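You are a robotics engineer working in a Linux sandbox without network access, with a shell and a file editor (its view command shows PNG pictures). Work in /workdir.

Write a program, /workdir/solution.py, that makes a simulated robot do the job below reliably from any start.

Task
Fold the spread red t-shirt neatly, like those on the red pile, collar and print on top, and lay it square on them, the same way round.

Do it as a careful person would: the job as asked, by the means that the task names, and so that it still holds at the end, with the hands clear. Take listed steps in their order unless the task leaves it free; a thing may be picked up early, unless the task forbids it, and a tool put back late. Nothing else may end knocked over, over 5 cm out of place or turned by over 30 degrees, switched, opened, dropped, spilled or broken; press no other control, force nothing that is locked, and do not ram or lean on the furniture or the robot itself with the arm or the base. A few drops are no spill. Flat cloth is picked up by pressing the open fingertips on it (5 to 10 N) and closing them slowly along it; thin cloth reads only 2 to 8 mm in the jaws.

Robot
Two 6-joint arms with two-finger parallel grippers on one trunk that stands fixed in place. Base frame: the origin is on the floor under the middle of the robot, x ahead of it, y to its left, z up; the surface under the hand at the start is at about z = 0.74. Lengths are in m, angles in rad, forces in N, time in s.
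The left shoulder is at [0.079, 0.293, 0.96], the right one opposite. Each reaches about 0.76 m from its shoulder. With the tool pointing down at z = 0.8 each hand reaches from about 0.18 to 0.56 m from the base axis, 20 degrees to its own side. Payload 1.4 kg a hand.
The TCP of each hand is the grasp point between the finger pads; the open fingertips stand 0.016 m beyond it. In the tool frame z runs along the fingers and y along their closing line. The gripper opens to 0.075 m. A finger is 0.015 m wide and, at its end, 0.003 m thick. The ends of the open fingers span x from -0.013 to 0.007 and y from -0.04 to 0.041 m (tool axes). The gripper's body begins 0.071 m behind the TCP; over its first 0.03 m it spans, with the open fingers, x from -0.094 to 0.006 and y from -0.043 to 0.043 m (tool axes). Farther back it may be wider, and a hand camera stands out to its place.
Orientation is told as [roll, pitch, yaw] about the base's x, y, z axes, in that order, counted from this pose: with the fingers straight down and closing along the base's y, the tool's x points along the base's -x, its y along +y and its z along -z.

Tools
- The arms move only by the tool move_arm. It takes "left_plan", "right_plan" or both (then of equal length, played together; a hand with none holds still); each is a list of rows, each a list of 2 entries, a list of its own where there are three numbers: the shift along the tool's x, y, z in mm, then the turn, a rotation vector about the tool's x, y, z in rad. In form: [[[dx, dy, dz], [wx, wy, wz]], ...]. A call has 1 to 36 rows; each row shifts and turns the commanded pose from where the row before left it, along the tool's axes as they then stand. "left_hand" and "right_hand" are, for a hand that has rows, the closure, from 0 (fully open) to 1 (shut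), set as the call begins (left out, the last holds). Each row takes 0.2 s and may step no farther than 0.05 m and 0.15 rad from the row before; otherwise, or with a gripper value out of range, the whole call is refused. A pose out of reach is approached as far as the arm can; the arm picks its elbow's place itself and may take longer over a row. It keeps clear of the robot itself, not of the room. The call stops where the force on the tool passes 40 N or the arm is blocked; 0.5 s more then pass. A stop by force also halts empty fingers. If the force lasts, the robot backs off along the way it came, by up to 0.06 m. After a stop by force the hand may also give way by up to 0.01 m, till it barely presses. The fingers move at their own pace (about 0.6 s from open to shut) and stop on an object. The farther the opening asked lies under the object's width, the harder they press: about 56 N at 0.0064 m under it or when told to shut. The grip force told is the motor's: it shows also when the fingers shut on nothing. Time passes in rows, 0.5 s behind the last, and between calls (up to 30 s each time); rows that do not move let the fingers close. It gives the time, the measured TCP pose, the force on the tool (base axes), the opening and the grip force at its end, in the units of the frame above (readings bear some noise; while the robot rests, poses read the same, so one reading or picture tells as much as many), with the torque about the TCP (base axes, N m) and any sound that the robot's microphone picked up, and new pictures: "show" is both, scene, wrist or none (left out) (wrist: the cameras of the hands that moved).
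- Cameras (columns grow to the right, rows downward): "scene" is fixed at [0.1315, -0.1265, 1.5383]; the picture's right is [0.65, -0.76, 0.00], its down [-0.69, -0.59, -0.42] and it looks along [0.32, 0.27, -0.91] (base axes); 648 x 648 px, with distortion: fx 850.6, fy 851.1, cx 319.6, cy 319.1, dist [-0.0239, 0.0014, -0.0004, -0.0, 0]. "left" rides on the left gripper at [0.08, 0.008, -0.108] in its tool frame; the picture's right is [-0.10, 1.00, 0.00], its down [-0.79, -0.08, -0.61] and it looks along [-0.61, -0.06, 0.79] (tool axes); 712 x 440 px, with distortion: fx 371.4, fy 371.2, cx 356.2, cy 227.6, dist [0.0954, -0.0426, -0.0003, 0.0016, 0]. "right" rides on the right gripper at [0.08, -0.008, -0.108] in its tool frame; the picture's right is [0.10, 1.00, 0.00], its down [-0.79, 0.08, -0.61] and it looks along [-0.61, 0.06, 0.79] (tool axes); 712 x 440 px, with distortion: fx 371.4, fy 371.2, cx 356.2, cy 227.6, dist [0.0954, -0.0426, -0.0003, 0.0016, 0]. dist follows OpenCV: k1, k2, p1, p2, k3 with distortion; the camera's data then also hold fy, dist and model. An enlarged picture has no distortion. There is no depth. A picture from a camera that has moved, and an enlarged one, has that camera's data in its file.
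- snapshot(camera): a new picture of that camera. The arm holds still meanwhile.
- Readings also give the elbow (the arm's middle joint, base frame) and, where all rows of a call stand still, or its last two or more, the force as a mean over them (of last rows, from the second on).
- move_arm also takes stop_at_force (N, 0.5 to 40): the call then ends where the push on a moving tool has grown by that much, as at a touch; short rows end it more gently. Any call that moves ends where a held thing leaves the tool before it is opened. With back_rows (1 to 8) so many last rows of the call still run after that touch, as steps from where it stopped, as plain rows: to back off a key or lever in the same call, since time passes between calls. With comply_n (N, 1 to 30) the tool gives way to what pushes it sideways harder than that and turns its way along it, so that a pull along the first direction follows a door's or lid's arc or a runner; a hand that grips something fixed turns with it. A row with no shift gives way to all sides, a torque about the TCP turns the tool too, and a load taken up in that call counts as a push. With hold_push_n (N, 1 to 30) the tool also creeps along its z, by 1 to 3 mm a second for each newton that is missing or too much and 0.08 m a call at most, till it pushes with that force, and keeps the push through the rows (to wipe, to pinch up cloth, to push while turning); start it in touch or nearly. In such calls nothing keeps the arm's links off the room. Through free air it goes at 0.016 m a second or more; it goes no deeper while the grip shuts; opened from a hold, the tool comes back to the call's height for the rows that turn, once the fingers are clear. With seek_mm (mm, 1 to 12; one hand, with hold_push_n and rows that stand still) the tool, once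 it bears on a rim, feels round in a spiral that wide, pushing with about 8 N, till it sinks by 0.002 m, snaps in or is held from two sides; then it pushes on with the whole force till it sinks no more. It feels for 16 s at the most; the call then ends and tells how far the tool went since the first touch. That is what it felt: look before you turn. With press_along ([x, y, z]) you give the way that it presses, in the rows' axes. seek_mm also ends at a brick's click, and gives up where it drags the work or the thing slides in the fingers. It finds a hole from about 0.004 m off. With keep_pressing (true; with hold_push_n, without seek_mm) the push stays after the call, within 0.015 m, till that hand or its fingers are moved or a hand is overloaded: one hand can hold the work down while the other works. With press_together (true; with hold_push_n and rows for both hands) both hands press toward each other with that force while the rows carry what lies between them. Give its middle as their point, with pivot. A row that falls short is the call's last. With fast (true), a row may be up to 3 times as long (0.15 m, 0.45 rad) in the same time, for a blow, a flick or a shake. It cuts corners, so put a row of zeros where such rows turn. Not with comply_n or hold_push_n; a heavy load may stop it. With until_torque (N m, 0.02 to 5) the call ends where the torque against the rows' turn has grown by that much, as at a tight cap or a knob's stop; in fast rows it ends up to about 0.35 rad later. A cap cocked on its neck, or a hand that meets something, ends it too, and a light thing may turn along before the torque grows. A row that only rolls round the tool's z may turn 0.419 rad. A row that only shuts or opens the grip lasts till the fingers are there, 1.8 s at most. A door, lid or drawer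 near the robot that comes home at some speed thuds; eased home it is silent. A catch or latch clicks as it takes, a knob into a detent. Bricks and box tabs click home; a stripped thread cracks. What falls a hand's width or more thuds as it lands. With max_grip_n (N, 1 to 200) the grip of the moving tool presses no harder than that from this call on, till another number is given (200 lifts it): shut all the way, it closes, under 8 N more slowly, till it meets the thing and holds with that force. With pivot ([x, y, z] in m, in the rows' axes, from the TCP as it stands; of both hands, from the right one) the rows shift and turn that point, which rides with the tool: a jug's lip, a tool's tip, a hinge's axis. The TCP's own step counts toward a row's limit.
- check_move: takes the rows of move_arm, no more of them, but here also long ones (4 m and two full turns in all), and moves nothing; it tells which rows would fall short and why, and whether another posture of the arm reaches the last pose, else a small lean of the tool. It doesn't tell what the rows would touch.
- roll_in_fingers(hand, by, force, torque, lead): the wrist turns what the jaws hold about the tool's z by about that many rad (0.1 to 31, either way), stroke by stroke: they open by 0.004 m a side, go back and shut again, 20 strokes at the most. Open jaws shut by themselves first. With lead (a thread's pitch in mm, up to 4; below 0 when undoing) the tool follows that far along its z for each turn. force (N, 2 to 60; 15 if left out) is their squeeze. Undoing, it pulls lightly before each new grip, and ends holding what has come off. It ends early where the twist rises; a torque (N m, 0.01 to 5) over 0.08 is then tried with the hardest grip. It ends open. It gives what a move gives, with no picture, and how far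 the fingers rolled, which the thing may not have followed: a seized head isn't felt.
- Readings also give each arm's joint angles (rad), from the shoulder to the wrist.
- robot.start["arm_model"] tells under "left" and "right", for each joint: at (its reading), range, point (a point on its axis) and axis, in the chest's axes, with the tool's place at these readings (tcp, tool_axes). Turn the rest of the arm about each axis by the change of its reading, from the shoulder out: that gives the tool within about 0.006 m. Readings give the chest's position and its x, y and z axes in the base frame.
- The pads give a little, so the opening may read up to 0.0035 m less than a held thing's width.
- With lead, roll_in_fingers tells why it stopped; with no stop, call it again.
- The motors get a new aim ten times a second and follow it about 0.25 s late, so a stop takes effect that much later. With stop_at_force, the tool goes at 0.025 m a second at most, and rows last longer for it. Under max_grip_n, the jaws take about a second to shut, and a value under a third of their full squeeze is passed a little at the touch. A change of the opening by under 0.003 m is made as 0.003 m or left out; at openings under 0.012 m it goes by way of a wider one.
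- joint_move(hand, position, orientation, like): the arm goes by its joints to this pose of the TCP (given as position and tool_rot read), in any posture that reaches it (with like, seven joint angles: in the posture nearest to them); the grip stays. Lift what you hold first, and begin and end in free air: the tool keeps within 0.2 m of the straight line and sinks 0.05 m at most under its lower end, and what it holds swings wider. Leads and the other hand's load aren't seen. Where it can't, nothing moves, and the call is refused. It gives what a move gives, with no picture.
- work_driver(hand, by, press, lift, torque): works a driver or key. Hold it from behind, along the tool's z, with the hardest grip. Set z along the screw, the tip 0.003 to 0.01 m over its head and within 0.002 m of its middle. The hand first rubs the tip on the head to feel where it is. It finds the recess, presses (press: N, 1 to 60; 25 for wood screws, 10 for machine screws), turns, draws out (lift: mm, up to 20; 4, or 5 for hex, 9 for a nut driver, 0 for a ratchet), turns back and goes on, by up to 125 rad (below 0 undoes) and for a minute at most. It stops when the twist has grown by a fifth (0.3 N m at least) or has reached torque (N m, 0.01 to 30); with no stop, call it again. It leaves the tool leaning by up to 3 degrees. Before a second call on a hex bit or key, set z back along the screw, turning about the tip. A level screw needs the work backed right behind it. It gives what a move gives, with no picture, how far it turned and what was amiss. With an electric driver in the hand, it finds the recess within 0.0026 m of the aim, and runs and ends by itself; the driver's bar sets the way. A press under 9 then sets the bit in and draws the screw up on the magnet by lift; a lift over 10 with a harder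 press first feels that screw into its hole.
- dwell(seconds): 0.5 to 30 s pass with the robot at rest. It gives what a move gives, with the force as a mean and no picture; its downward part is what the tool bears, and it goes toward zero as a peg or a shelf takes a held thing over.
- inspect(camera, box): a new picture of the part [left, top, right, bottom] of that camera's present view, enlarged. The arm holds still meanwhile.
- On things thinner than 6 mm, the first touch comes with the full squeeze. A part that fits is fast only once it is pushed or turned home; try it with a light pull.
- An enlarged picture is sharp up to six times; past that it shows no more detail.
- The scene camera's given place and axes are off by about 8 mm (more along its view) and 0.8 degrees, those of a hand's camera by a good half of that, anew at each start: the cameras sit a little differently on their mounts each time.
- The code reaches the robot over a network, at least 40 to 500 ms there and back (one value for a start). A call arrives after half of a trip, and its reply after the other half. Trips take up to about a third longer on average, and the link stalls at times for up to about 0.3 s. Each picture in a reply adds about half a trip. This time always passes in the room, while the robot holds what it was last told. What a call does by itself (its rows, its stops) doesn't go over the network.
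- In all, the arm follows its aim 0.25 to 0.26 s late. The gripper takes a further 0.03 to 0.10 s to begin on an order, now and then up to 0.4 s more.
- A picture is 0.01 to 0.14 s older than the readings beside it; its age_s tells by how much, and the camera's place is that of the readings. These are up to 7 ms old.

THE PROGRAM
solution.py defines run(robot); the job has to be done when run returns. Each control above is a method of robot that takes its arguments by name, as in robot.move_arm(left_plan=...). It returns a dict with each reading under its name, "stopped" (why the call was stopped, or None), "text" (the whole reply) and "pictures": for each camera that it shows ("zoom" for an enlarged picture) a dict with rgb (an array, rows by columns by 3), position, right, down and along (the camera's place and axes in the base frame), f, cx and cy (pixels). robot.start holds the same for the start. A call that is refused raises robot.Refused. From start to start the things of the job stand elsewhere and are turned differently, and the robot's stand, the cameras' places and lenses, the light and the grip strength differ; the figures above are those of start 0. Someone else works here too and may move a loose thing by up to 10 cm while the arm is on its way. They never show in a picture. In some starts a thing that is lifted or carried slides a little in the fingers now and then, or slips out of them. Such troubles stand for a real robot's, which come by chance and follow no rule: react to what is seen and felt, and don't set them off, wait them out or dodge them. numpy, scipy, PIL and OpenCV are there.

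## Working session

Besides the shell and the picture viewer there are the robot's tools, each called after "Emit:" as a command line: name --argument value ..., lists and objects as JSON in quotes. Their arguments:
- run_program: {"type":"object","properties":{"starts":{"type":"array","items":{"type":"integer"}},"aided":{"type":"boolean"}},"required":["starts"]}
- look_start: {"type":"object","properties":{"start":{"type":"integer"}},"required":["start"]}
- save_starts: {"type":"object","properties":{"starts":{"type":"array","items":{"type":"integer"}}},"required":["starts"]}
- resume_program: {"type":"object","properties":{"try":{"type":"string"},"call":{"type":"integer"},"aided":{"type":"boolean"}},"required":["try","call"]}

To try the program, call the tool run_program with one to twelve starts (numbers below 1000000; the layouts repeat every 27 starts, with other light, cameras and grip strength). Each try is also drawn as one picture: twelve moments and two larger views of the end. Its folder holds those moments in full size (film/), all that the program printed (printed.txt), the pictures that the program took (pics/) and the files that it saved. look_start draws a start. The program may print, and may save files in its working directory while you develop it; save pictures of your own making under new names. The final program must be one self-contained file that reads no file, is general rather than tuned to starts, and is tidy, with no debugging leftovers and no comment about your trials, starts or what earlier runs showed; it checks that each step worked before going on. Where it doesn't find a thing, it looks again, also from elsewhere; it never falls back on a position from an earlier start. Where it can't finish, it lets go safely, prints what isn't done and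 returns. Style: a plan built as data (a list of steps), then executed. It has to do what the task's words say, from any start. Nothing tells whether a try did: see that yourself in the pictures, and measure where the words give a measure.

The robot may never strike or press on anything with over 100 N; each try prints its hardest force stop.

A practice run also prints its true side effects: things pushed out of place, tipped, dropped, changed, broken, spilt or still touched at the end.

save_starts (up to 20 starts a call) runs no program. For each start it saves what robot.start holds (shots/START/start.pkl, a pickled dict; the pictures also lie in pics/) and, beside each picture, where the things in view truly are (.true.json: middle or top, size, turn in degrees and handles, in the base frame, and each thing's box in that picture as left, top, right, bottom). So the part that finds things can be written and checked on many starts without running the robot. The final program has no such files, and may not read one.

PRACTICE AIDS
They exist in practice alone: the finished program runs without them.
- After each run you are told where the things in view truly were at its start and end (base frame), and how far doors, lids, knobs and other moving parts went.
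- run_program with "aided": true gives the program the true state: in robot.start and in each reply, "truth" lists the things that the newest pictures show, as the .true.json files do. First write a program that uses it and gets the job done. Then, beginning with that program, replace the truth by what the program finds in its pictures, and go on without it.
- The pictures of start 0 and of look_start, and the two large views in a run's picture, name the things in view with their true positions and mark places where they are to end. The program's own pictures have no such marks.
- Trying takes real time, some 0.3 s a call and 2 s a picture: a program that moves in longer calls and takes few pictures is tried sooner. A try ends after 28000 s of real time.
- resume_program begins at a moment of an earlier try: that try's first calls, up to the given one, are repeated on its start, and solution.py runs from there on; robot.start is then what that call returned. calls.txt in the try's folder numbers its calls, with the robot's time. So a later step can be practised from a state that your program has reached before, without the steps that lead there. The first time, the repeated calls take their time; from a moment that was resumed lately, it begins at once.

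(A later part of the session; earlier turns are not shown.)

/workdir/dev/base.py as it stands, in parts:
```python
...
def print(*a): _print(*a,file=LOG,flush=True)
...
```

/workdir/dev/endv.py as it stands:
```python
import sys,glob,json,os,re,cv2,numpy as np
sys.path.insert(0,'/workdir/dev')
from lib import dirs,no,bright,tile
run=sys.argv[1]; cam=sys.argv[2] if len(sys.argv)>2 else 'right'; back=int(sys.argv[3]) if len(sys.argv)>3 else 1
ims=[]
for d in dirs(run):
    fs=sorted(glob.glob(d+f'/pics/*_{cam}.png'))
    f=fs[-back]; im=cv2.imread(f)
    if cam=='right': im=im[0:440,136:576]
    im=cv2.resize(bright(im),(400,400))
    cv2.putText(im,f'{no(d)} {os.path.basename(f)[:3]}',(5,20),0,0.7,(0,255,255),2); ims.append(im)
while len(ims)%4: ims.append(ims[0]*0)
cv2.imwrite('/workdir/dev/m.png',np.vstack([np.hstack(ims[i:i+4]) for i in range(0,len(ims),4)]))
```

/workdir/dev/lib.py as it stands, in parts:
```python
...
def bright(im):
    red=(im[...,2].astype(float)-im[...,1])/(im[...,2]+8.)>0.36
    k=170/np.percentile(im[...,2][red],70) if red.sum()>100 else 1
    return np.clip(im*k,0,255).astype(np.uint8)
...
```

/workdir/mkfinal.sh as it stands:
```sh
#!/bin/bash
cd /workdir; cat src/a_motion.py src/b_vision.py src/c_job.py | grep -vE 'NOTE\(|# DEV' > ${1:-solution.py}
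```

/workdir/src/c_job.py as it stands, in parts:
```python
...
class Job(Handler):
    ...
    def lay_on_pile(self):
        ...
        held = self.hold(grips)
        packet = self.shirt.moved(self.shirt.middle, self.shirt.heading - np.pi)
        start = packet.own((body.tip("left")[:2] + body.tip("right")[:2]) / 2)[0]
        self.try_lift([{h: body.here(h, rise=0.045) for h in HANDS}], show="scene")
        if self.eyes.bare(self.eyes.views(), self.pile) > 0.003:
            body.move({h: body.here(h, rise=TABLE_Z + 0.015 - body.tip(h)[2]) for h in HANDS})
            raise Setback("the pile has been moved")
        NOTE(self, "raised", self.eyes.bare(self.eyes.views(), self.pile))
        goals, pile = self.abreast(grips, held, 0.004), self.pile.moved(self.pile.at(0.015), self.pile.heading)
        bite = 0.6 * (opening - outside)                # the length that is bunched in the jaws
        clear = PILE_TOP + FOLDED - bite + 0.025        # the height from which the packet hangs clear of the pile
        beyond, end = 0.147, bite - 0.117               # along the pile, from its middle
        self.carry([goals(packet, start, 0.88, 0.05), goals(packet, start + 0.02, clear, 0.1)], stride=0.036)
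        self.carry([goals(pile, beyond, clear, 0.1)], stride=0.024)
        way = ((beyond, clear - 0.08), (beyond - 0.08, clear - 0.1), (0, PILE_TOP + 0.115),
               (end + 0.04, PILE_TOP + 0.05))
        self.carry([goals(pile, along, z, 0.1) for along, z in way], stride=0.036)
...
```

View /workdir/runs/044_start1270/film.png

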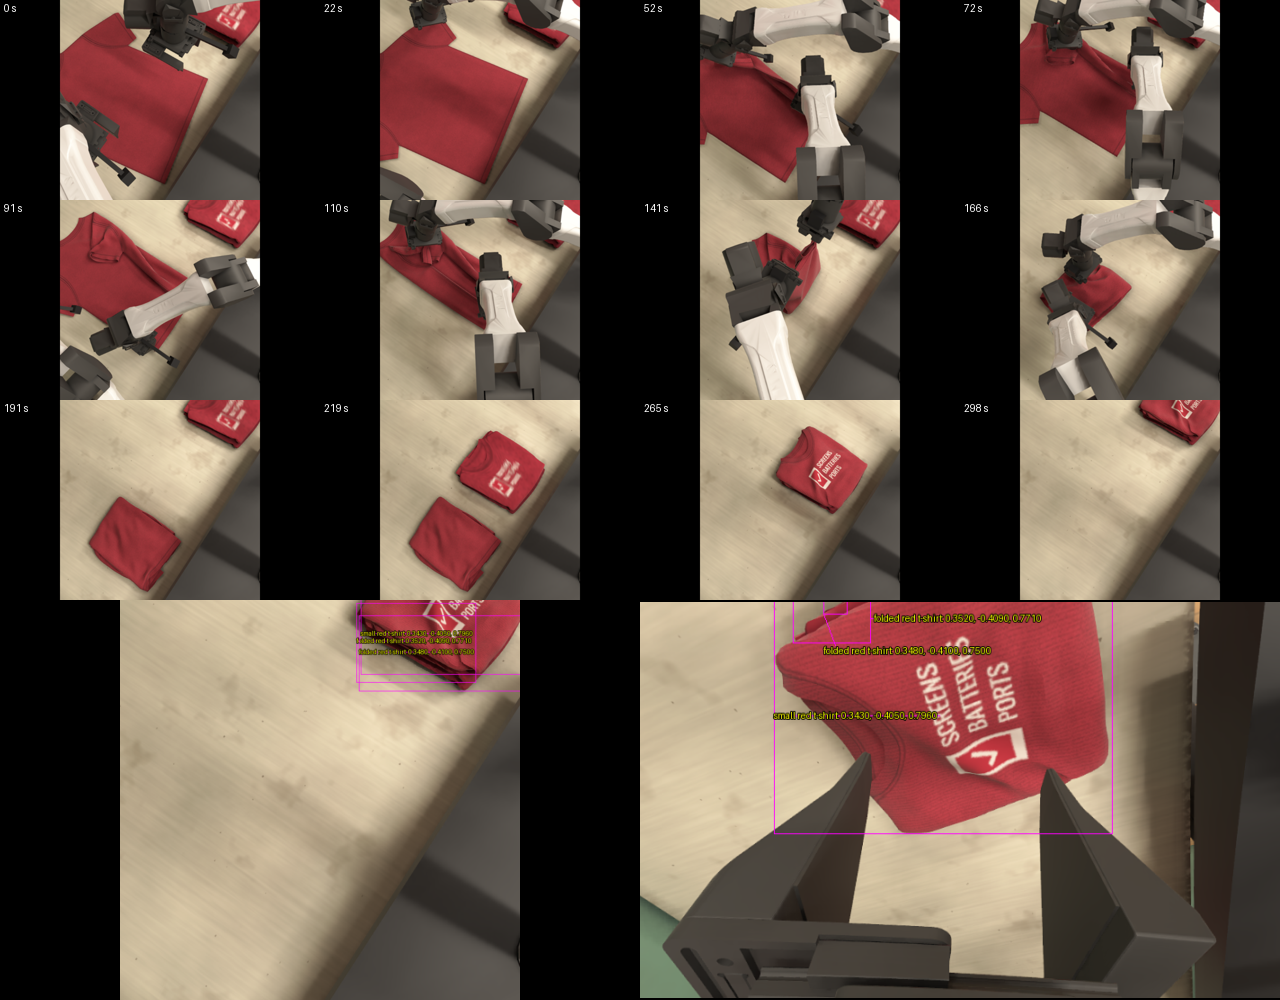

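```bash
cd /workdir; sed -i 's/self.pile.at(0.015)/self.pile.at(0.011)/' src/c_job.py; ./mkfinal.sh; diff dev/final_044.py solution.py; cp solution.py dev/final_045.py; python3 -B -c "import solution"; ls -d runs/*start12{78,79,8?} 2>/dev/null
```

```text
1200c1200
<         goals, pile = self.abreast(grips, held, 0.004), self.pile.moved(self.pile.at(0.015), self.pile.heading)
---
>         goals, pile = self.abreast(grips, held, 0.004), self.pile.moved(self.pile.at(0.011), self.pile.heading)
```

Emit:
run_program --starts '[1278,1279,1280,1281,1282,1283,1284,1285,1286,1287,1288,1289]'

```text
start 1278: the program ran to its end; ended at 284 s after 118 calls; force stops 0; side effects: none; picture: runs/045_start1278/film.png
truly, at the start (base frame, m): small red t-shirt middle [0.516, 0.024, 0.742], its own corners (two of the hem, then the upper outer ends) [[0.252, -0.152, 0.742], [0.261, 0.212, 0.743], [0.65, 0.295, 0.743], [0.636, -0.254, 0.743]], the middle of its top edge [0.74, 0.018, 0.742], 100% lying open; folded red t-shirt middle [0.382, -0.411, 0.771], turned -89.0 degrees; folded red t-shirt middle [0.379, -0.408, 0.75], turned -91.0 degrees
truly, at the end (base frame, m): small red t-shirt middle [0.379, -0.411, 0.796], its own corners (two of the hem, then the upper outer ends) [[0.51, -0.349, 0.789], [0.49, -0.477, 0.787], [0.393, -0.364, 0.795], [0.386, -0.45, 0.801]], the middle of its top edge [0.495, -0.44, 0.786], 26% lying open; folded red t-shirt middle [0.399, -0.407, 0.771], turned -91.0 degrees; folded red t-shirt middle [0.395, -0.409, 0.75], turned -92.0 degrees

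start 1279: the program ran to its end; ended at 291 s after 124 calls; force stops 0; side effects: none; picture: runs/045_start1279/film.png
truly, at the start (base frame, m): small red t-shirt middle [0.477, 0.038, 0.742], its own corners (two of the hem, then the upper outer ends) [[0.24, -0.173, 0.742], [0.198, 0.19, 0.743], [0.572, 0.325, 0.743], [0.634, -0.221, 0.743]], the middle of its top edge [0.699, 0.063, 0.742], 100% lying open; folded red t-shirt middle [0.332, -0.461, 0.771], turned -89.0 degrees; folded red t-shirt middle [0.329, -0.458, 0.75], turned -91.0 degrees
truly, at the end (base frame, m): small red t-shirt middle [0.35, -0.461, 0.797], its own corners (two of the hem, then the upper outer ends) [[0.479, -0.399, 0.785], [0.453, -0.539, 0.786], [0.382, -0.444, 0.788], [0.362, -0.503, 0.813]], the middle of its top edge [0.466, -0.469, 0.784], 26% lying open; folded red t-shirt middle [0.36, -0.458, 0.771], turned -91.0 degrees; folded red t-shirt middle [0.356, -0.461, 0.75], turned -92.0 degrees

start 1280: the program ran to its end; ended at 313 s after 115 calls; force stops 0; side effects: none; picture: runs/045_start1280/film.png
truly, at the start (base frame, m): small red t-shirt middle [0.451, 0.067, 0.742], its own corners (two of the hem, then the upper outer ends) [[0.168, -0.077, 0.742], [0.22, 0.284, 0.743], [0.615, 0.32, 0.743], [0.538, -0.223, 0.743]], the middle of its top edge [0.673, 0.035, 0.742], 100% lying open; folded red t-shirt middle [0.332, -0.411, 0.771], turned -89.0 degrees; folded red t-shirt middle [0.329, -0.408, 0.75], turned -91.0 degrees
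truly, at the end (base frame, m): small red t-shirt middle [0.328, -0.404, 0.792], its own corners (two of the hem, then the upper outer ends) [[0.46, -0.358, 0.789], [0.46, -0.472, 0.789], [0.337, -0.344, 0.791], [0.363, -0.447, 0.794]], the middle of its top edge [0.444, -0.4, 0.792], 27% lying open; folded red t-shirt middle [0.339, -0.407, 0.771], turned -90.0 degrees; folded red t-shirt middle [0.335, -0.408, 0.75], turned -92.0 degrees

start 1281: the program ran to its end; ended at 337 s after 117 calls; force stops 0; side effects: none; picture: runs/045_start1281/film.png
truly, at the start (base frame, m): small red t-shirt middle [0.49, -0.033, 0.742], its own corners (two of the hem, then the upper outer ends) [[0.274, -0.266, 0.742], [0.198, 0.09, 0.743], [0.556, 0.262, 0.743], [0.672, -0.275, 0.743]], the middle of its top edge [0.709, 0.014, 0.742], 100% lying open; folded red t-shirt middle [0.332, -0.511, 0.771], turned -89.0 degrees; folded red t-shirt middle [0.329, -0.508, 0.75], turned -91.0 degrees
truly, at the end (base frame, m): small red t-shirt middle [0.348, -0.506, 0.792], its own corners (two of the hem, then the upper outer ends) [[0.469, -0.445, 0.792], [0.478, -0.579, 0.793], [0.397, -0.482, 0.789], [0.377, -0.541, 0.805]], the middle of its top edge [0.463, -0.514, 0.789], 28% lying open; folded red t-shirt middle [0.347, -0.506, 0.75], turned -92.0 degrees

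start 1282: the program ran to its end; ended at 273 s after 117 calls; force stops 0; side effects: none; picture: runs/045_start1282/film.png
truly, at the start (base frame, m): small red t-shirt middle [0.432, 0.043, 0.742], its own corners (two of the hem, then the upper outer ends) [[0.173, -0.141, 0.742], [0.171, 0.224, 0.743], [0.558, 0.318, 0.743], [0.56, -0.231, 0.743]], the middle of its top edge [0.656, 0.044, 0.742], 100% lying open; folded red t-shirt middle [0.332, -0.461, 0.771], turned -89.0 degrees; folded red t-shirt middle [0.329, -0.458, 0.75], turned -91.0 degrees
truly, at the end (base frame, m): small red t-shirt middle [0.34, -0.457, 0.794], its own corners (two of the hem, then the upper outer ends) [[0.467, -0.395, 0.794], [0.453, -0.525, 0.788], [0.397, -0.445, 0.788], [0.38, -0.497, 0.803]], the middle of its top edge [0.458, -0.462, 0.79], 27% lying open; folded red t-shirt middle [0.347, -0.457, 0.771], turned -90.0 degrees; folded red t-shirt middle [0.343, -0.459, 0.75], turned -92.0 degrees

start 1283: the program ran to its end; ended at 325 s after 119 calls; force stops 0; side effects: none; picture: runs/045_start1283/film.png
truly, at the start (base frame, m): small red t-shirt middle [0.469, 0.01, 0.742], its own corners (two of the hem, then the upper outer ends) [[0.198, -0.154, 0.742], [0.222, 0.209, 0.743], [0.614, 0.276, 0.743], [0.577, -0.272, 0.743]], the middle of its top edge [0.692, -0.005, 0.742], 100% lying open; folded red t-shirt middle [0.332, -0.461, 0.771], turned -89.0 degrees; folded red t-shirt middle [0.329, -0.458, 0.75], turned -91.0 degrees
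truly, at the end (base frame, m): small red t-shirt middle [0.345, -0.456, 0.794], its own corners (two of the hem, then the upper outer ends) [[0.468, -0.392, 0.789], [0.466, -0.545, 0.788], [0.371, -0.414, 0.796], [0.366, -0.493, 0.793]], the middle of its top edge [0.461, -0.463, 0.789], 28% lying open; folded red t-shirt middle [0.358, -0.456, 0.771], turned -90.0 degrees; folded red t-shirt middle [0.352, -0.458, 0.75], turned -92.0 degrees

start 1284: the program ran to its end; ended at 292 s after 110 calls; force stops 0; side effects: none; picture: runs/045_start1284/film.png
truly, at the start (base frame, m): small red t-shirt middle [0.493, 0.04, 0.742], its own corners (two of the hem, then the upper outer ends) [[0.231, -0.139, 0.742], [0.236, 0.226, 0.743], [0.624, 0.312, 0.743], [0.616, -0.237, 0.743]], the middle of its top edge [0.717, 0.036, 0.742], 100% lying open; folded red t-shirt middle [0.332, -0.461, 0.771], turned -89.0 degrees; folded red t-shirt middle [0.329, -0.458, 0.75], turned -91.0 degrees
truly, at the end (base frame, m): small red t-shirt middle [0.34, -0.465, 0.797], its own corners (two of the hem, then the upper outer ends) [[0.467, -0.431, 0.789], [0.452, -0.515, 0.786], [0.39, -0.432, 0.797], [0.366, -0.502, 0.808]], the middle of its top edge [0.455, -0.477, 0.794], 25% lying open; folded red t-shirt middle [0.345, -0.464, 0.771], turned -89.0 degrees; folded red t-shirt middle [0.341, -0.466, 0.75], turned -91.0 degrees

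start 1285: the program ran to its end; ended at 285 s after 115 calls; force stops 0; side effects: none; picture: runs/045_start1285/film.png
truly, at the start (base frame, m): small red t-shirt middle [0.449, 0.035, 0.742], its own corners (two of the hem, then the upper outer ends) [[0.199, -0.161, 0.742], [0.18, 0.203, 0.743], [0.561, 0.316, 0.743], [0.59, -0.232, 0.743]], the middle of its top edge [0.673, 0.047, 0.742], 100% lying open; folded red t-shirt middle [0.332, -0.461, 0.771], turned -89.0 degrees; folded red t-shirt middle [0.329, -0.458, 0.75], turned -91.0 degrees
truly, at the end (base frame, m): small red t-shirt middle [0.335, -0.457, 0.794], its own corners (two of the hem, then the upper outer ends) [[0.463, -0.407, 0.789], [0.469, -0.505, 0.785], [0.372, -0.448, 0.793], [0.349, -0.497, 0.806]], the middle of its top edge [0.448, -0.46, 0.788], 26% lying open; folded red t-shirt middle [0.347, -0.461, 0.771], turned -91.0 degrees; folded red t-shirt middle [0.344, -0.462, 0.75], turned -93.0 degrees

start 1286: the program ran to its end; ended at 291 s after 118 calls; force stops 0; side effects: none; picture: runs/045_start1286/film.png
truly, at the start (base frame, m): small red t-shirt middle [0.492, 0.136, 0.742], its own corners (two of the hem, then the upper outer ends) [[0.241, -0.058, 0.742], [0.224, 0.306, 0.743], [0.606, 0.416, 0.743], [0.632, -0.132, 0.743]], the middle of its top edge [0.716, 0.147, 0.742], 100% lying open; folded red t-shirt middle [0.332, -0.361, 0.771], turned -89.0 degrees; folded red t-shirt middle [0.329, -0.358, 0.75], turned -91.0 degrees
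truly, at the end (base frame, m): small red t-shirt middle [0.336, -0.348, 0.794], its own corners (two of the hem, then the upper outer ends) [[0.46, -0.275, 0.784], [0.456, -0.401, 0.787], [0.392, -0.339, 0.793], [0.384, -0.377, 0.804]], the middle of its top edge [0.453, -0.341, 0.786], 27% lying open; folded red t-shirt middle [0.337, -0.354, 0.771], turned -88.0 degrees; folded red t-shirt middle [0.334, -0.353, 0.75], turned -91.0 degrees

start 1287: the program ran to its end; ended at 320 s after 116 calls; force stops 0; side effects: none; picture: runs/045_start1287/film.png
truly, at the start (base frame, m): small red t-shirt middle [0.497, 0.03, 0.742], its own corners (two of the hem, then the upper outer ends) [[0.27, -0.191, 0.742], [0.211, 0.169, 0.743], [0.578, 0.321, 0.743], [0.666, -0.22, 0.743]], the middle of its top edge [0.718, 0.066, 0.742], 100% lying open; folded red t-shirt middle [0.332, -0.461, 0.771], turned -89.0 degrees; folded red t-shirt middle [0.329, -0.458, 0.75], turned -91.0 degrees
truly, at the end (base frame, m): small red t-shirt middle [0.33, -0.458, 0.793], its own corners (two of the hem, then the upper outer ends) [[0.458, -0.435, 0.791], [0.462, -0.517, 0.793], [0.368, -0.453, 0.794], [0.359, -0.473, 0.798]], the middle of its top edge [0.446, -0.466, 0.793], 27% lying open; folded red t-shirt middle [0.349, -0.459, 0.771], turned -90.0 degrees; folded red t-shirt middle [0.346, -0.461, 0.75], turned -92.0 degrees

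start 1288: the program ran to its end; ended at 325 s after 116 calls; force stops 0; side effects: none; picture: runs/045_start1288/film.png
truly, at the start (base frame, m): small red t-shirt middle [0.462, 0.013, 0.742], its own corners (two of the hem, then the upper outer ends) [[0.178, -0.128, 0.742], [0.233, 0.233, 0.743], [0.629, 0.266, 0.743], [0.546, -0.277, 0.743]], the middle of its top edge [0.683, -0.02, 0.742], 100% lying open; folded red t-shirt middle [0.332, -0.461, 0.771], turned -89.0 degrees; folded red t-shirt middle [0.329, -0.458, 0.75], turned -91.0 degrees
truly, at the end (base frame, m): small red t-shirt middle [0.335, -0.457, 0.794], its own corners (two of the hem, then the upper outer ends) [[0.451, -0.397, 0.79], [0.454, -0.527, 0.79], [0.373, -0.411, 0.791], [0.366, -0.494, 0.8]], the middle of its top edge [0.453, -0.473, 0.786], 28% lying open; folded red t-shirt middle [0.337, -0.458, 0.75], turned -92.0 degrees

start 1289: the program ran to its end; ended at 277 s after 116 calls; force stops 0; side effects: none; picture: runs/045_start1289/film.png
truly, at the start (base frame, m): small red t-shirt middle [0.491, 0.088, 0.742], its own corners (two of the hem, then the upper outer ends) [[0.25, -0.118, 0.742], [0.215, 0.245, 0.743], [0.592, 0.373, 0.743], [0.643, -0.174, 0.743]], the middle of its top edge [0.714, 0.109, 0.742], 100% lying open; folded red t-shirt middle [0.382, -0.411, 0.771], turned -89.0 degrees; folded red t-shirt middle [0.379, -0.408, 0.75], turned -91.0 degrees
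truly, at the end (base frame, m): small red t-shirt middle [0.379, -0.405, 0.793], its own corners (two of the hem, then the upper outer ends) [[0.502, -0.377, 0.791], [0.501, -0.474, 0.793], [0.431, -0.381, 0.794], [0.401, -0.447, 0.801]], the middle of its top edge [0.497, -0.407, 0.789], 28% lying open; folded red t-shirt middle [0.383, -0.404, 0.75], turned -92.0 degrees
```

```bash
cd /workdir; cmp solution.py dev/final_045.py && echo same; timeout 120 python3 dev/meas2.py 045
```

```text
same
   past the pile (far,near,left,right) mm [5. 5. 2. 7.]  past its own median edge [15.  3.  5.  7.]  pile itself [5. 3. 4. 2.]
1278 106_scene.png 123_scene.png [249. 215.] [224. 256.]
   past the pile (far,near,left,right) mm [12.  3.  1.  5.]  past its own median edge [18.  4.  2.  6.]  pile itself [4. 3. 2. 3.]
1279 111_scene.png 128_scene.png [210. 243.] [217. 252.]
   past the pile (far,near,left,right) mm [8. 0. 4. 5.]  past its own median edge [7. 4. 7. 5.]  pile itself [4. 3. 5. 1.]
1280 102_scene.png 120_scene.png [238. 213.] [245. 222.]
   past the pile (far,near,left,right) mm [15. -1.  9. 10.]  past its own median edge [13.  3.  7.  5.]  pile itself [3. 3. 4. 3.]
1281 106_scene.png 123_scene.png [233. 200.] [246. 219.]
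   past the pile (far,near,left,right) mm [17.  0.  6. 12.]  past its own median edge [17.  3.  3. 14.]  pile itself [4. 3. 3. 2.]
1282 104_scene.png 121_scene.png [244. 209.] [230. 257.]
   past the pile (far,near,left,right) mm [10.  1.  3. 12.]  past its own median edge [16.  3.  7.  4.]  pile itself [5. 3. 5. 1.]
1283 106_scene.png 124_scene.png [239. 210.] [225. 250.]
   past the pile (far,near,left,right) mm [15.  0.  1.  3.]  past its own median edge [16.  3.  5.  8.]  pile itself [5. 3. 4. 2.]
1284 097_scene.png 114_scene.png [243. 211.] [216. 255.]
   past the pile (far,near,left,right) mm [ 8.  0.  9. -3.]  past its own median edge [10.  3.  4.  2.]  pile itself [3. 3. 3. 3.]
1285 102_scene.png 119_scene.png [209. 241.] [250. 214.]
   past the pile (far,near,left,right) mm [13.  1. 16.  0.]  past its own median edge [ 9.  4. 13.  8.]  pile itself [5. 3. 4. 3.]
1286 106_scene.png 123_scene.png [238. 206.] [252. 222.]
   past the pile (far,near,left,right) mm [ 2.  7.  4. -2.]  past its own median edge [7. 1. 3. 1.]  pile itself [4. 3. 4. 3.]
1287 105_scene.png 122_scene.png [241. 209.] [210. 250.]
   past the pile (far,near,left,right) mm [15.  2. 14. -1.]  past its own median edge [14.  4. 11.  2.]  pile itself [4. 3. 3. 3.]
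1288 105_scene.png 122_scene.png [239. 204.] [219. 254.]
   past the pile (far,near,left,right) mm [14.  1.  2. 11.]  past its own median edge [14.  3.  1. 11.]  pile itself [5. 3. 4. 2.]
1289 102_scene.png 120_scene.png [239. 204.] [218. 252.]
```

View /workdir/dev/m.png

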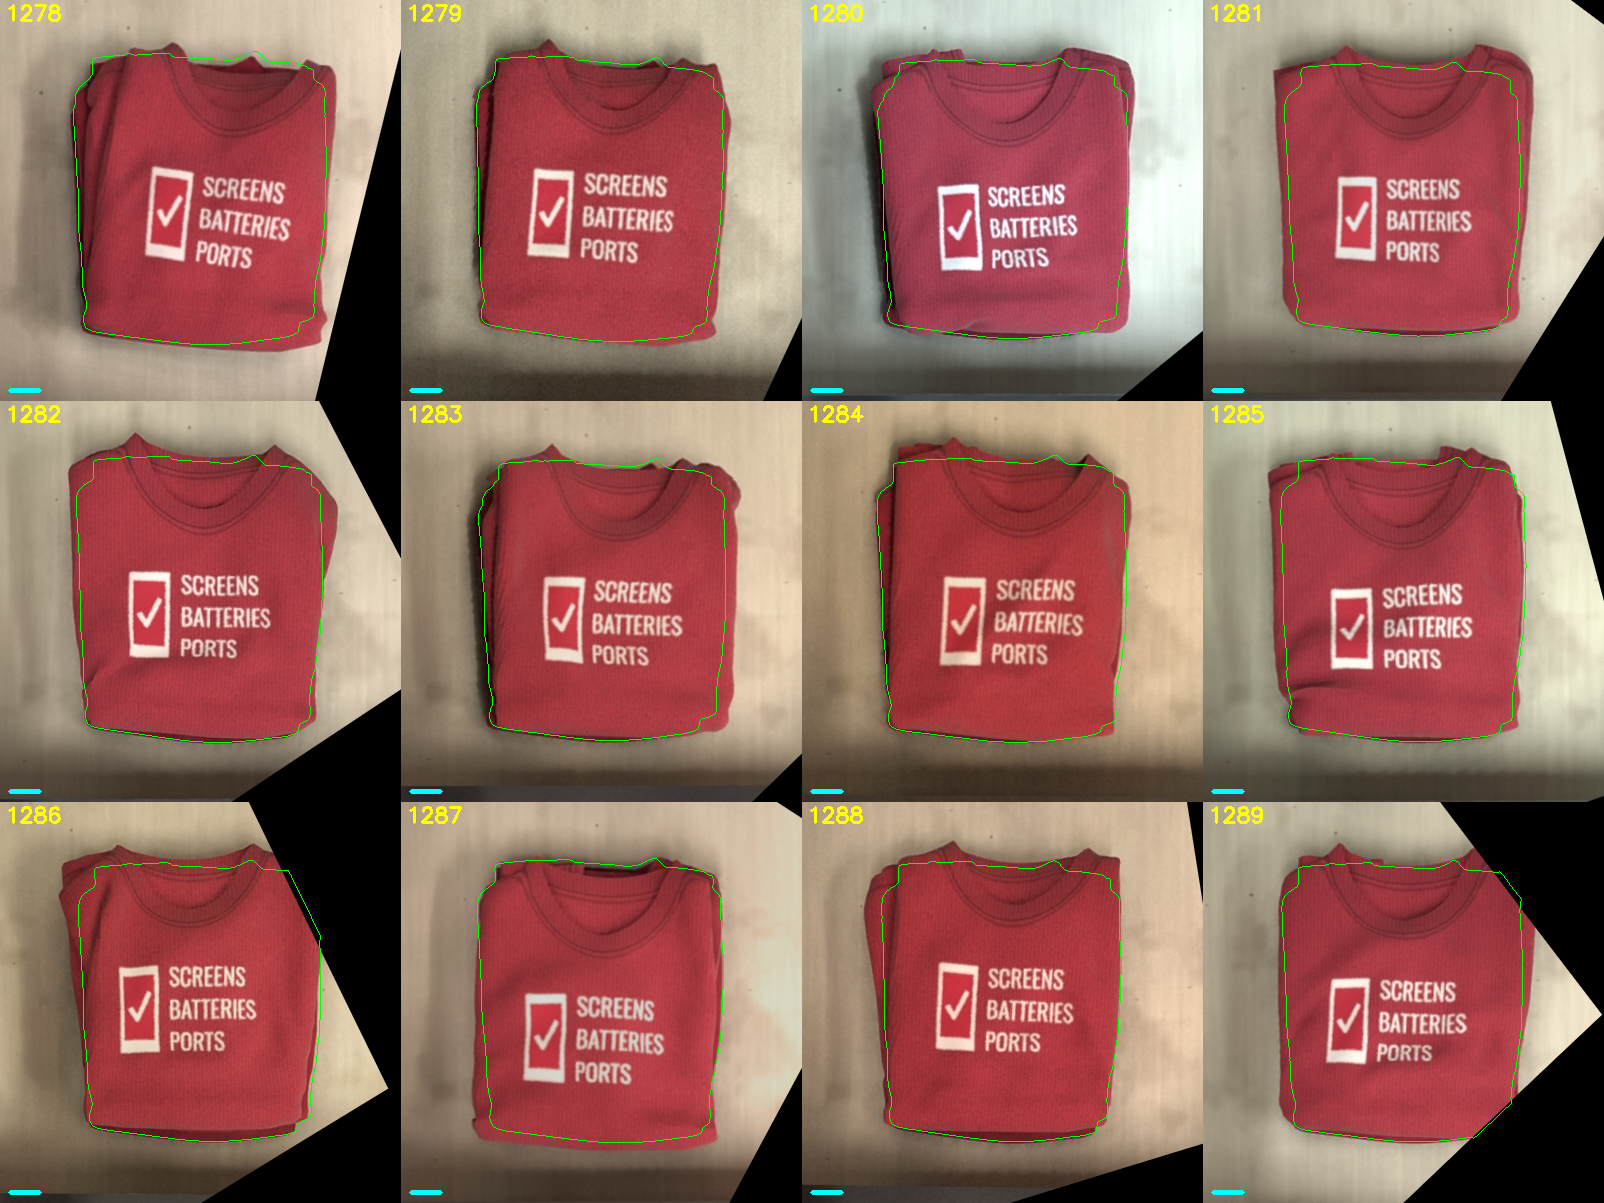

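```bash
cd /workdir; cat dev/meas2.py; ls; ls runs 2>/dev/null | tail -3
```

```text
# rectified scene picture after the lay, with the outline of the bare pile (seen before) drawn in
import sys,glob,json,os,re,cv2,numpy as np
sys.path.insert(0,'/workdir/dev')
from lib import dirs,no,bright
def load(f):
    c=json.load(open(f[:-4]+'.json')); return cv2.imread(f),c
def rect(im,c,cx,cy,z,half=0.17,res=0.00085):
    a=np.arange(half,-half,-res); A,C=np.meshgrid(a,a,indexing='ij')
    P=np.dstack([cx+A,cy+C,np.full(A.shape,z)])-c['position']
    x,y,d=[P@np.array(c[k]) for k in('right','down','along')]; x/=d;y/=d; r2=x*x+y*y; g=1+c['dist'][0]*r2+c['dist'][1]*r2*r2
    return cv2.remap(im,np.float32(x*g*c['f']+c['cx']),np.float32(y*g*c['fy']+c['cy']),cv2.INTER_LINEAR)
def red(im):
    f=cv2.GaussianBlur(np.float32(im),(0,0),1); return np.uint8((f[...,2]-f[...,1])/(f[...,2]+8)>0.36)
def parked(f):
    try: l,r=[json.load(open(f.replace('scene.png',h+'.json')))['position'] for h in('left','right')]
    except OSError: return False
    return l[1]>0.3 and r[1]<-0.3 and min(l[2],r[2])>1.0
ims=[]
for d in dirs(sys.argv[1]):
    if 'Could not' in open(d+'/printed.txt').read(): continue
    fs=sorted(glob.glob(d+'/pics/*_scene.png'))
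    # scene-only picture = trial lift of the packet
    solo=[i for i,f in enumerate(fs) if not os.path.exists(f.replace('scene','left')) and not os.path.exists(f.replace('scene','right'))]
    i=solo[-1]; after=fs[i+1]
    k=i-1
    # last parked picture before: go back to one with least arm in view
    cand=fs[max(0,i-5):i]
    def dark(f):
        im,c=load(f); r=rect(im,c,0.37,-0.14,0.781); return -int(red(r).sum())
    before=[f for f in fs[:i] if parked(f)][-1]
    im,c=load(before); m=red(rect(im,c,0.37,-0.14,0.781,0.2,0.002)); cs=cv2.findContours(m,cv2.RETR_EXTERNAL,cv2.CHAIN_APPROX_NONE)[0]
    M=cv2.boundingRect(max([k for k in cs if cv2.contourArea(k)>1000],key=lambda k:cv2.pointPolygonTest(k,(100,100),True)))
    cx=0.57-0.002*(M[1]+M[3]/2); cy=0.06-0.002*(M[0]+M[2]/2)
    b=rect(im,c,cx,cy,0.779); cb=max(cv2.findContours(red(b),cv2.RETR_EXTERNAL,cv2.CHAIN_APPROX_NONE)[0],key=cv2.contourArea)
    im,c=load(after); a=rect(im,c,cx,cy,0.79); ca=max(cv2.findContours(red(a),cv2.RETR_EXTERNAL,cv2.CHAIN_APPROX_NONE)[0],key=cv2.contourArea)
    k=0.85*239/max(cv2.minAreaRect(cb)[1])/0.85
    A=cv2.drawContours(np.zeros((400,400),np.uint8),[ca],-1,1,-1); B=cv2.drawContours(np.zeros((400,400),np.uint8),[cb],-1,1,-1)
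    def ext(M):
        r,c=np.nonzero(M); return np.array([-r.min(),r.max(),-c.min(),c.max()])
    def med(M):
        r,c=np.nonzero(M); cols=range(c.min()+20,c.max()-20); rows=range(r.min()+20,r.max()-20)
        return np.array([-np.median([M[:,j].argmax() for j in cols]),np.median([399-M[::-1,j].argmax() for j in cols]),-np.median([M[i].argmax() for i in rows]),np.median([399-M[i,::-1].argmax() for i in rows])])
    print('   past the pile (far,near,left,right) mm',np.round((ext(A)-ext(B))*k),' past its own median edge',np.round((ext(A)-med(A))*k),' pile itself',np.round((ext(B)-med(B))*k))
    a=bright(a); cv2.drawContours(a,[cb],-1,(0,255,0),1)
    cv2.line(a,(10,390),(10+int(0.025/0.00085),390),(255,255,0),3)
    cv2.putText(a,f'{no(d)}',(5,20),0,0.7,(0,255,255),2); ims.append(a)
    print(no(d),os.path.basename(before),os.path.basename(after),np.round(np.array(cv2.minAreaRect(cb)[1])*0.85),np.round(np.array(cv2.minAreaRect(ca)[1])*0.85))
while len(ims)%4: ims.append(ims[0]*0)
cv2.imwrite('/workdir/dev/m.png',np.vstack([np.hstack(ims[i:i+4]) for i in range(0,len(ims),4)]))
dev
mk.sh
mkfinal.sh
pics
runs
shots
solution.py
src
start0
045_start1287
045_start1288
045_start1289
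```

```bash
cd /workdir; cp dev/m.png dev/m045.png; cat > dev/meas3.py <<'E'
import re
src=open('/workdir/dev/meas2.py').read()
src=src.replace("    a=bright(a); cv2.drawContours(a,[cb]","""    r_,c_=np.nonzero(A); cols=np.arange(c_.min()+12,c_.max()-12); top=np.array([A[:,j].argmax() for j in cols]); n=len(cols)
    sh=np.r_[top[:n//6],top[-(n//6):]]
    print('   tip past shoulder line',round(float((np.median(sh)-top.min())*k)),'mm; past 25th pct of far edge',round(float((np.percentile(top,25)-top.min())*k)),'mm; width of what passes median+15mm',round(float(((np.median(top)-top)*k>15).sum()*k)),'mm')
    a=bright(a); cv2.drawContours(a,[cb]""").replace("dev/m.png","dev/m3.png")
exec(src)
E
timeout 100 python3 dev/meas3.py 045 | grep -v 'past the pile'; timeout 60 python3 dev/endv.py 045 right 1
```

```text
   tip past shoulder line 16 mm; past 25th pct of far edge 10 mm; width of what passes median+15mm 0 mm
1278 106_scene.png 123_scene.png [249. 215.] [224. 256.]
   tip past shoulder line 18 mm; past 25th pct of far edge 12 mm; width of what passes median+15mm 12 mm
1279 111_scene.png 128_scene.png [210. 243.] [217. 252.]
   tip past shoulder line 6 mm; past 25th pct of far edge 3 mm; width of what passes median+15mm 0 mm
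1280 102_scene.png 120_scene.png [238. 213.] [245. 222.]
   tip past shoulder line 13 mm; past 25th pct of far edge 7 mm; width of what passes median+15mm 0 mm
1281 106_scene.png 123_scene.png [233. 200.] [246. 219.]
   tip past shoulder line 19 mm; past 25th pct of far edge 12 mm; width of what passes median+15mm 7 mm
1282 104_scene.png 121_scene.png [244. 209.] [230. 257.]
   tip past shoulder line 17 mm; past 25th pct of far edge 12 mm; width of what passes median+15mm 5 mm
1283 106_scene.png 124_scene.png [239. 210.] [225. 250.]
   tip past shoulder line 18 mm; past 25th pct of far edge 8 mm; width of what passes median+15mm 8 mm
1284 097_scene.png 114_scene.png [243. 211.] [216. 255.]
   tip past shoulder line 12 mm; past 25th pct of far edge 6 mm; width of what passes median+15mm 0 mm
1285 102_scene.png 119_scene.png [209. 241.] [250. 214.]
   tip past shoulder line 12 mm; past 25th pct of far edge 6 mm; width of what passes median+15mm 0 mm
1286 106_scene.png 123_scene.png [238. 206.] [252. 222.]
   tip past shoulder line 8 mm; past 25th pct of far edge 4 mm; width of what passes median+15mm 0 mm
1287 105_scene.png 122_scene.png [241. 209.] [210. 250.]
   tip past shoulder line 13 mm; past 25th pct of far edge 10 mm; width of what passes median+15mm 0 mm
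1288 105_scene.png 122_scene.png [239. 204.] [219. 254.]
   tip past shoulder line 21 mm; past 25th pct of far edge 10 mm; width of what passes median+15mm 0 mm
1289 102_scene.png 120_scene.png [239. 204.] [218. 252.]
```

View /workdir/dev/m.png

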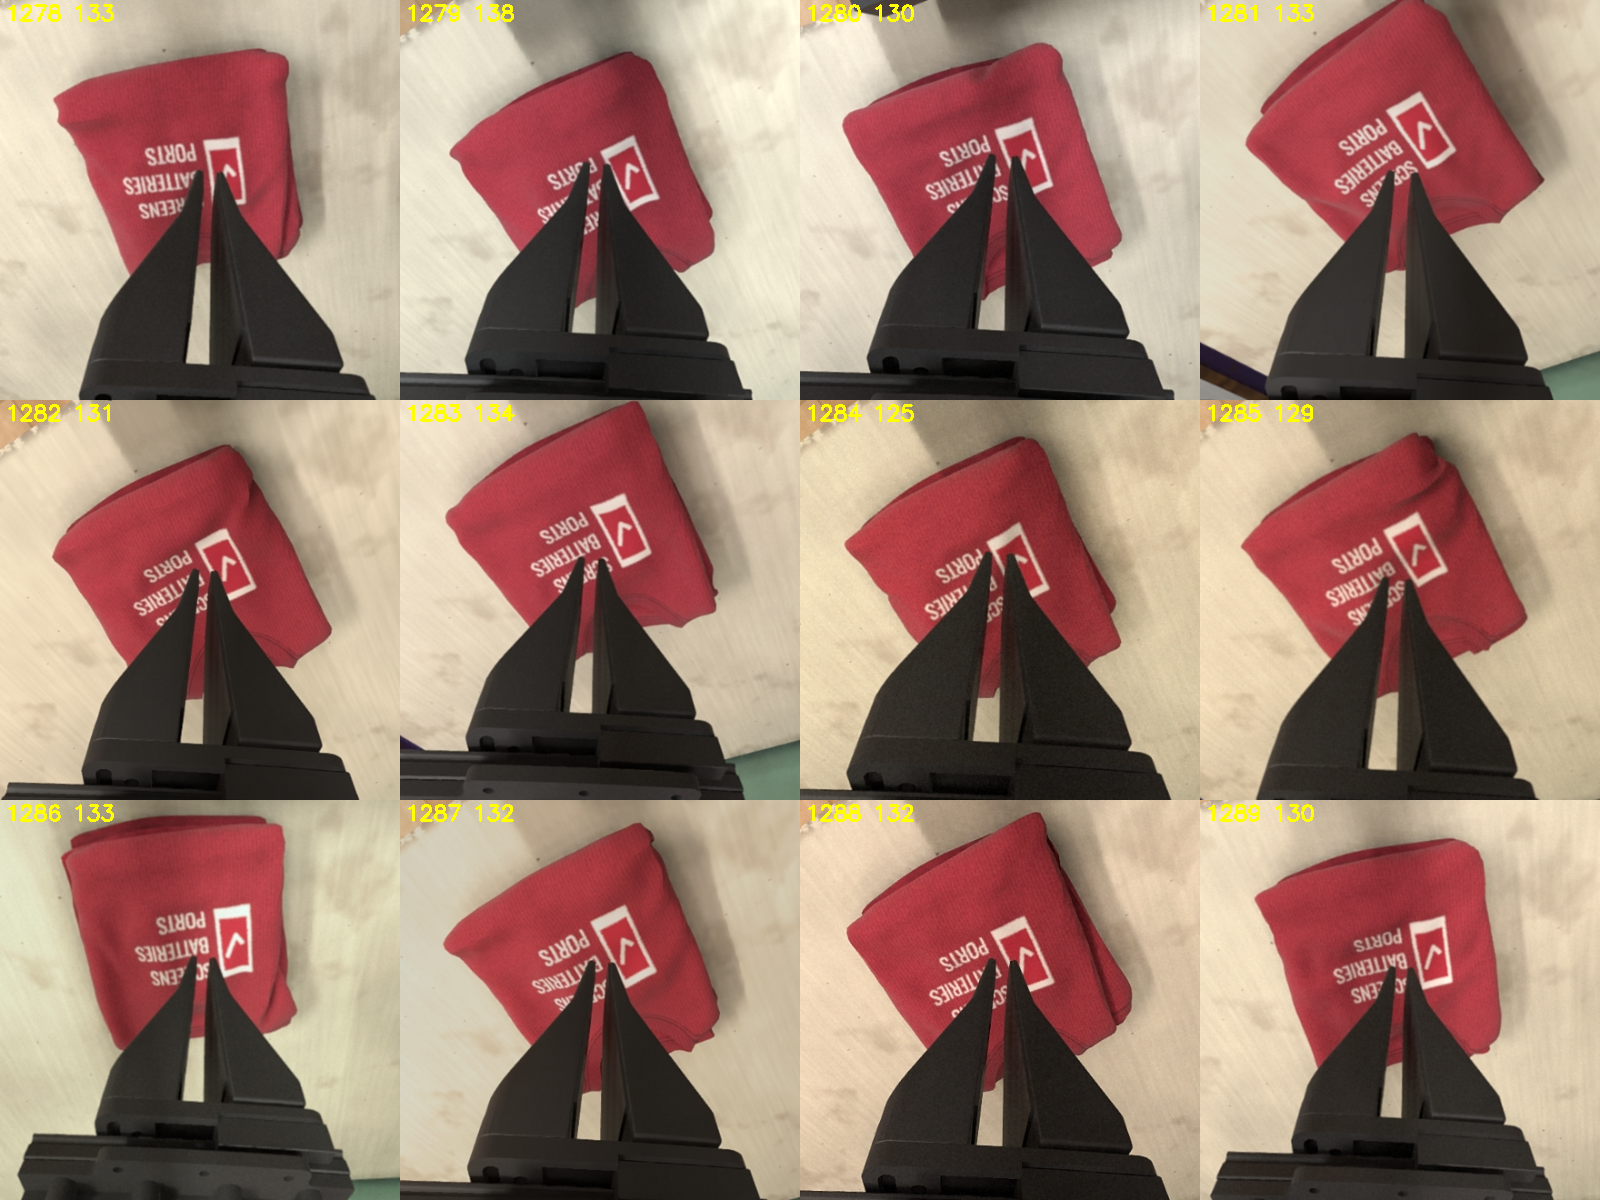

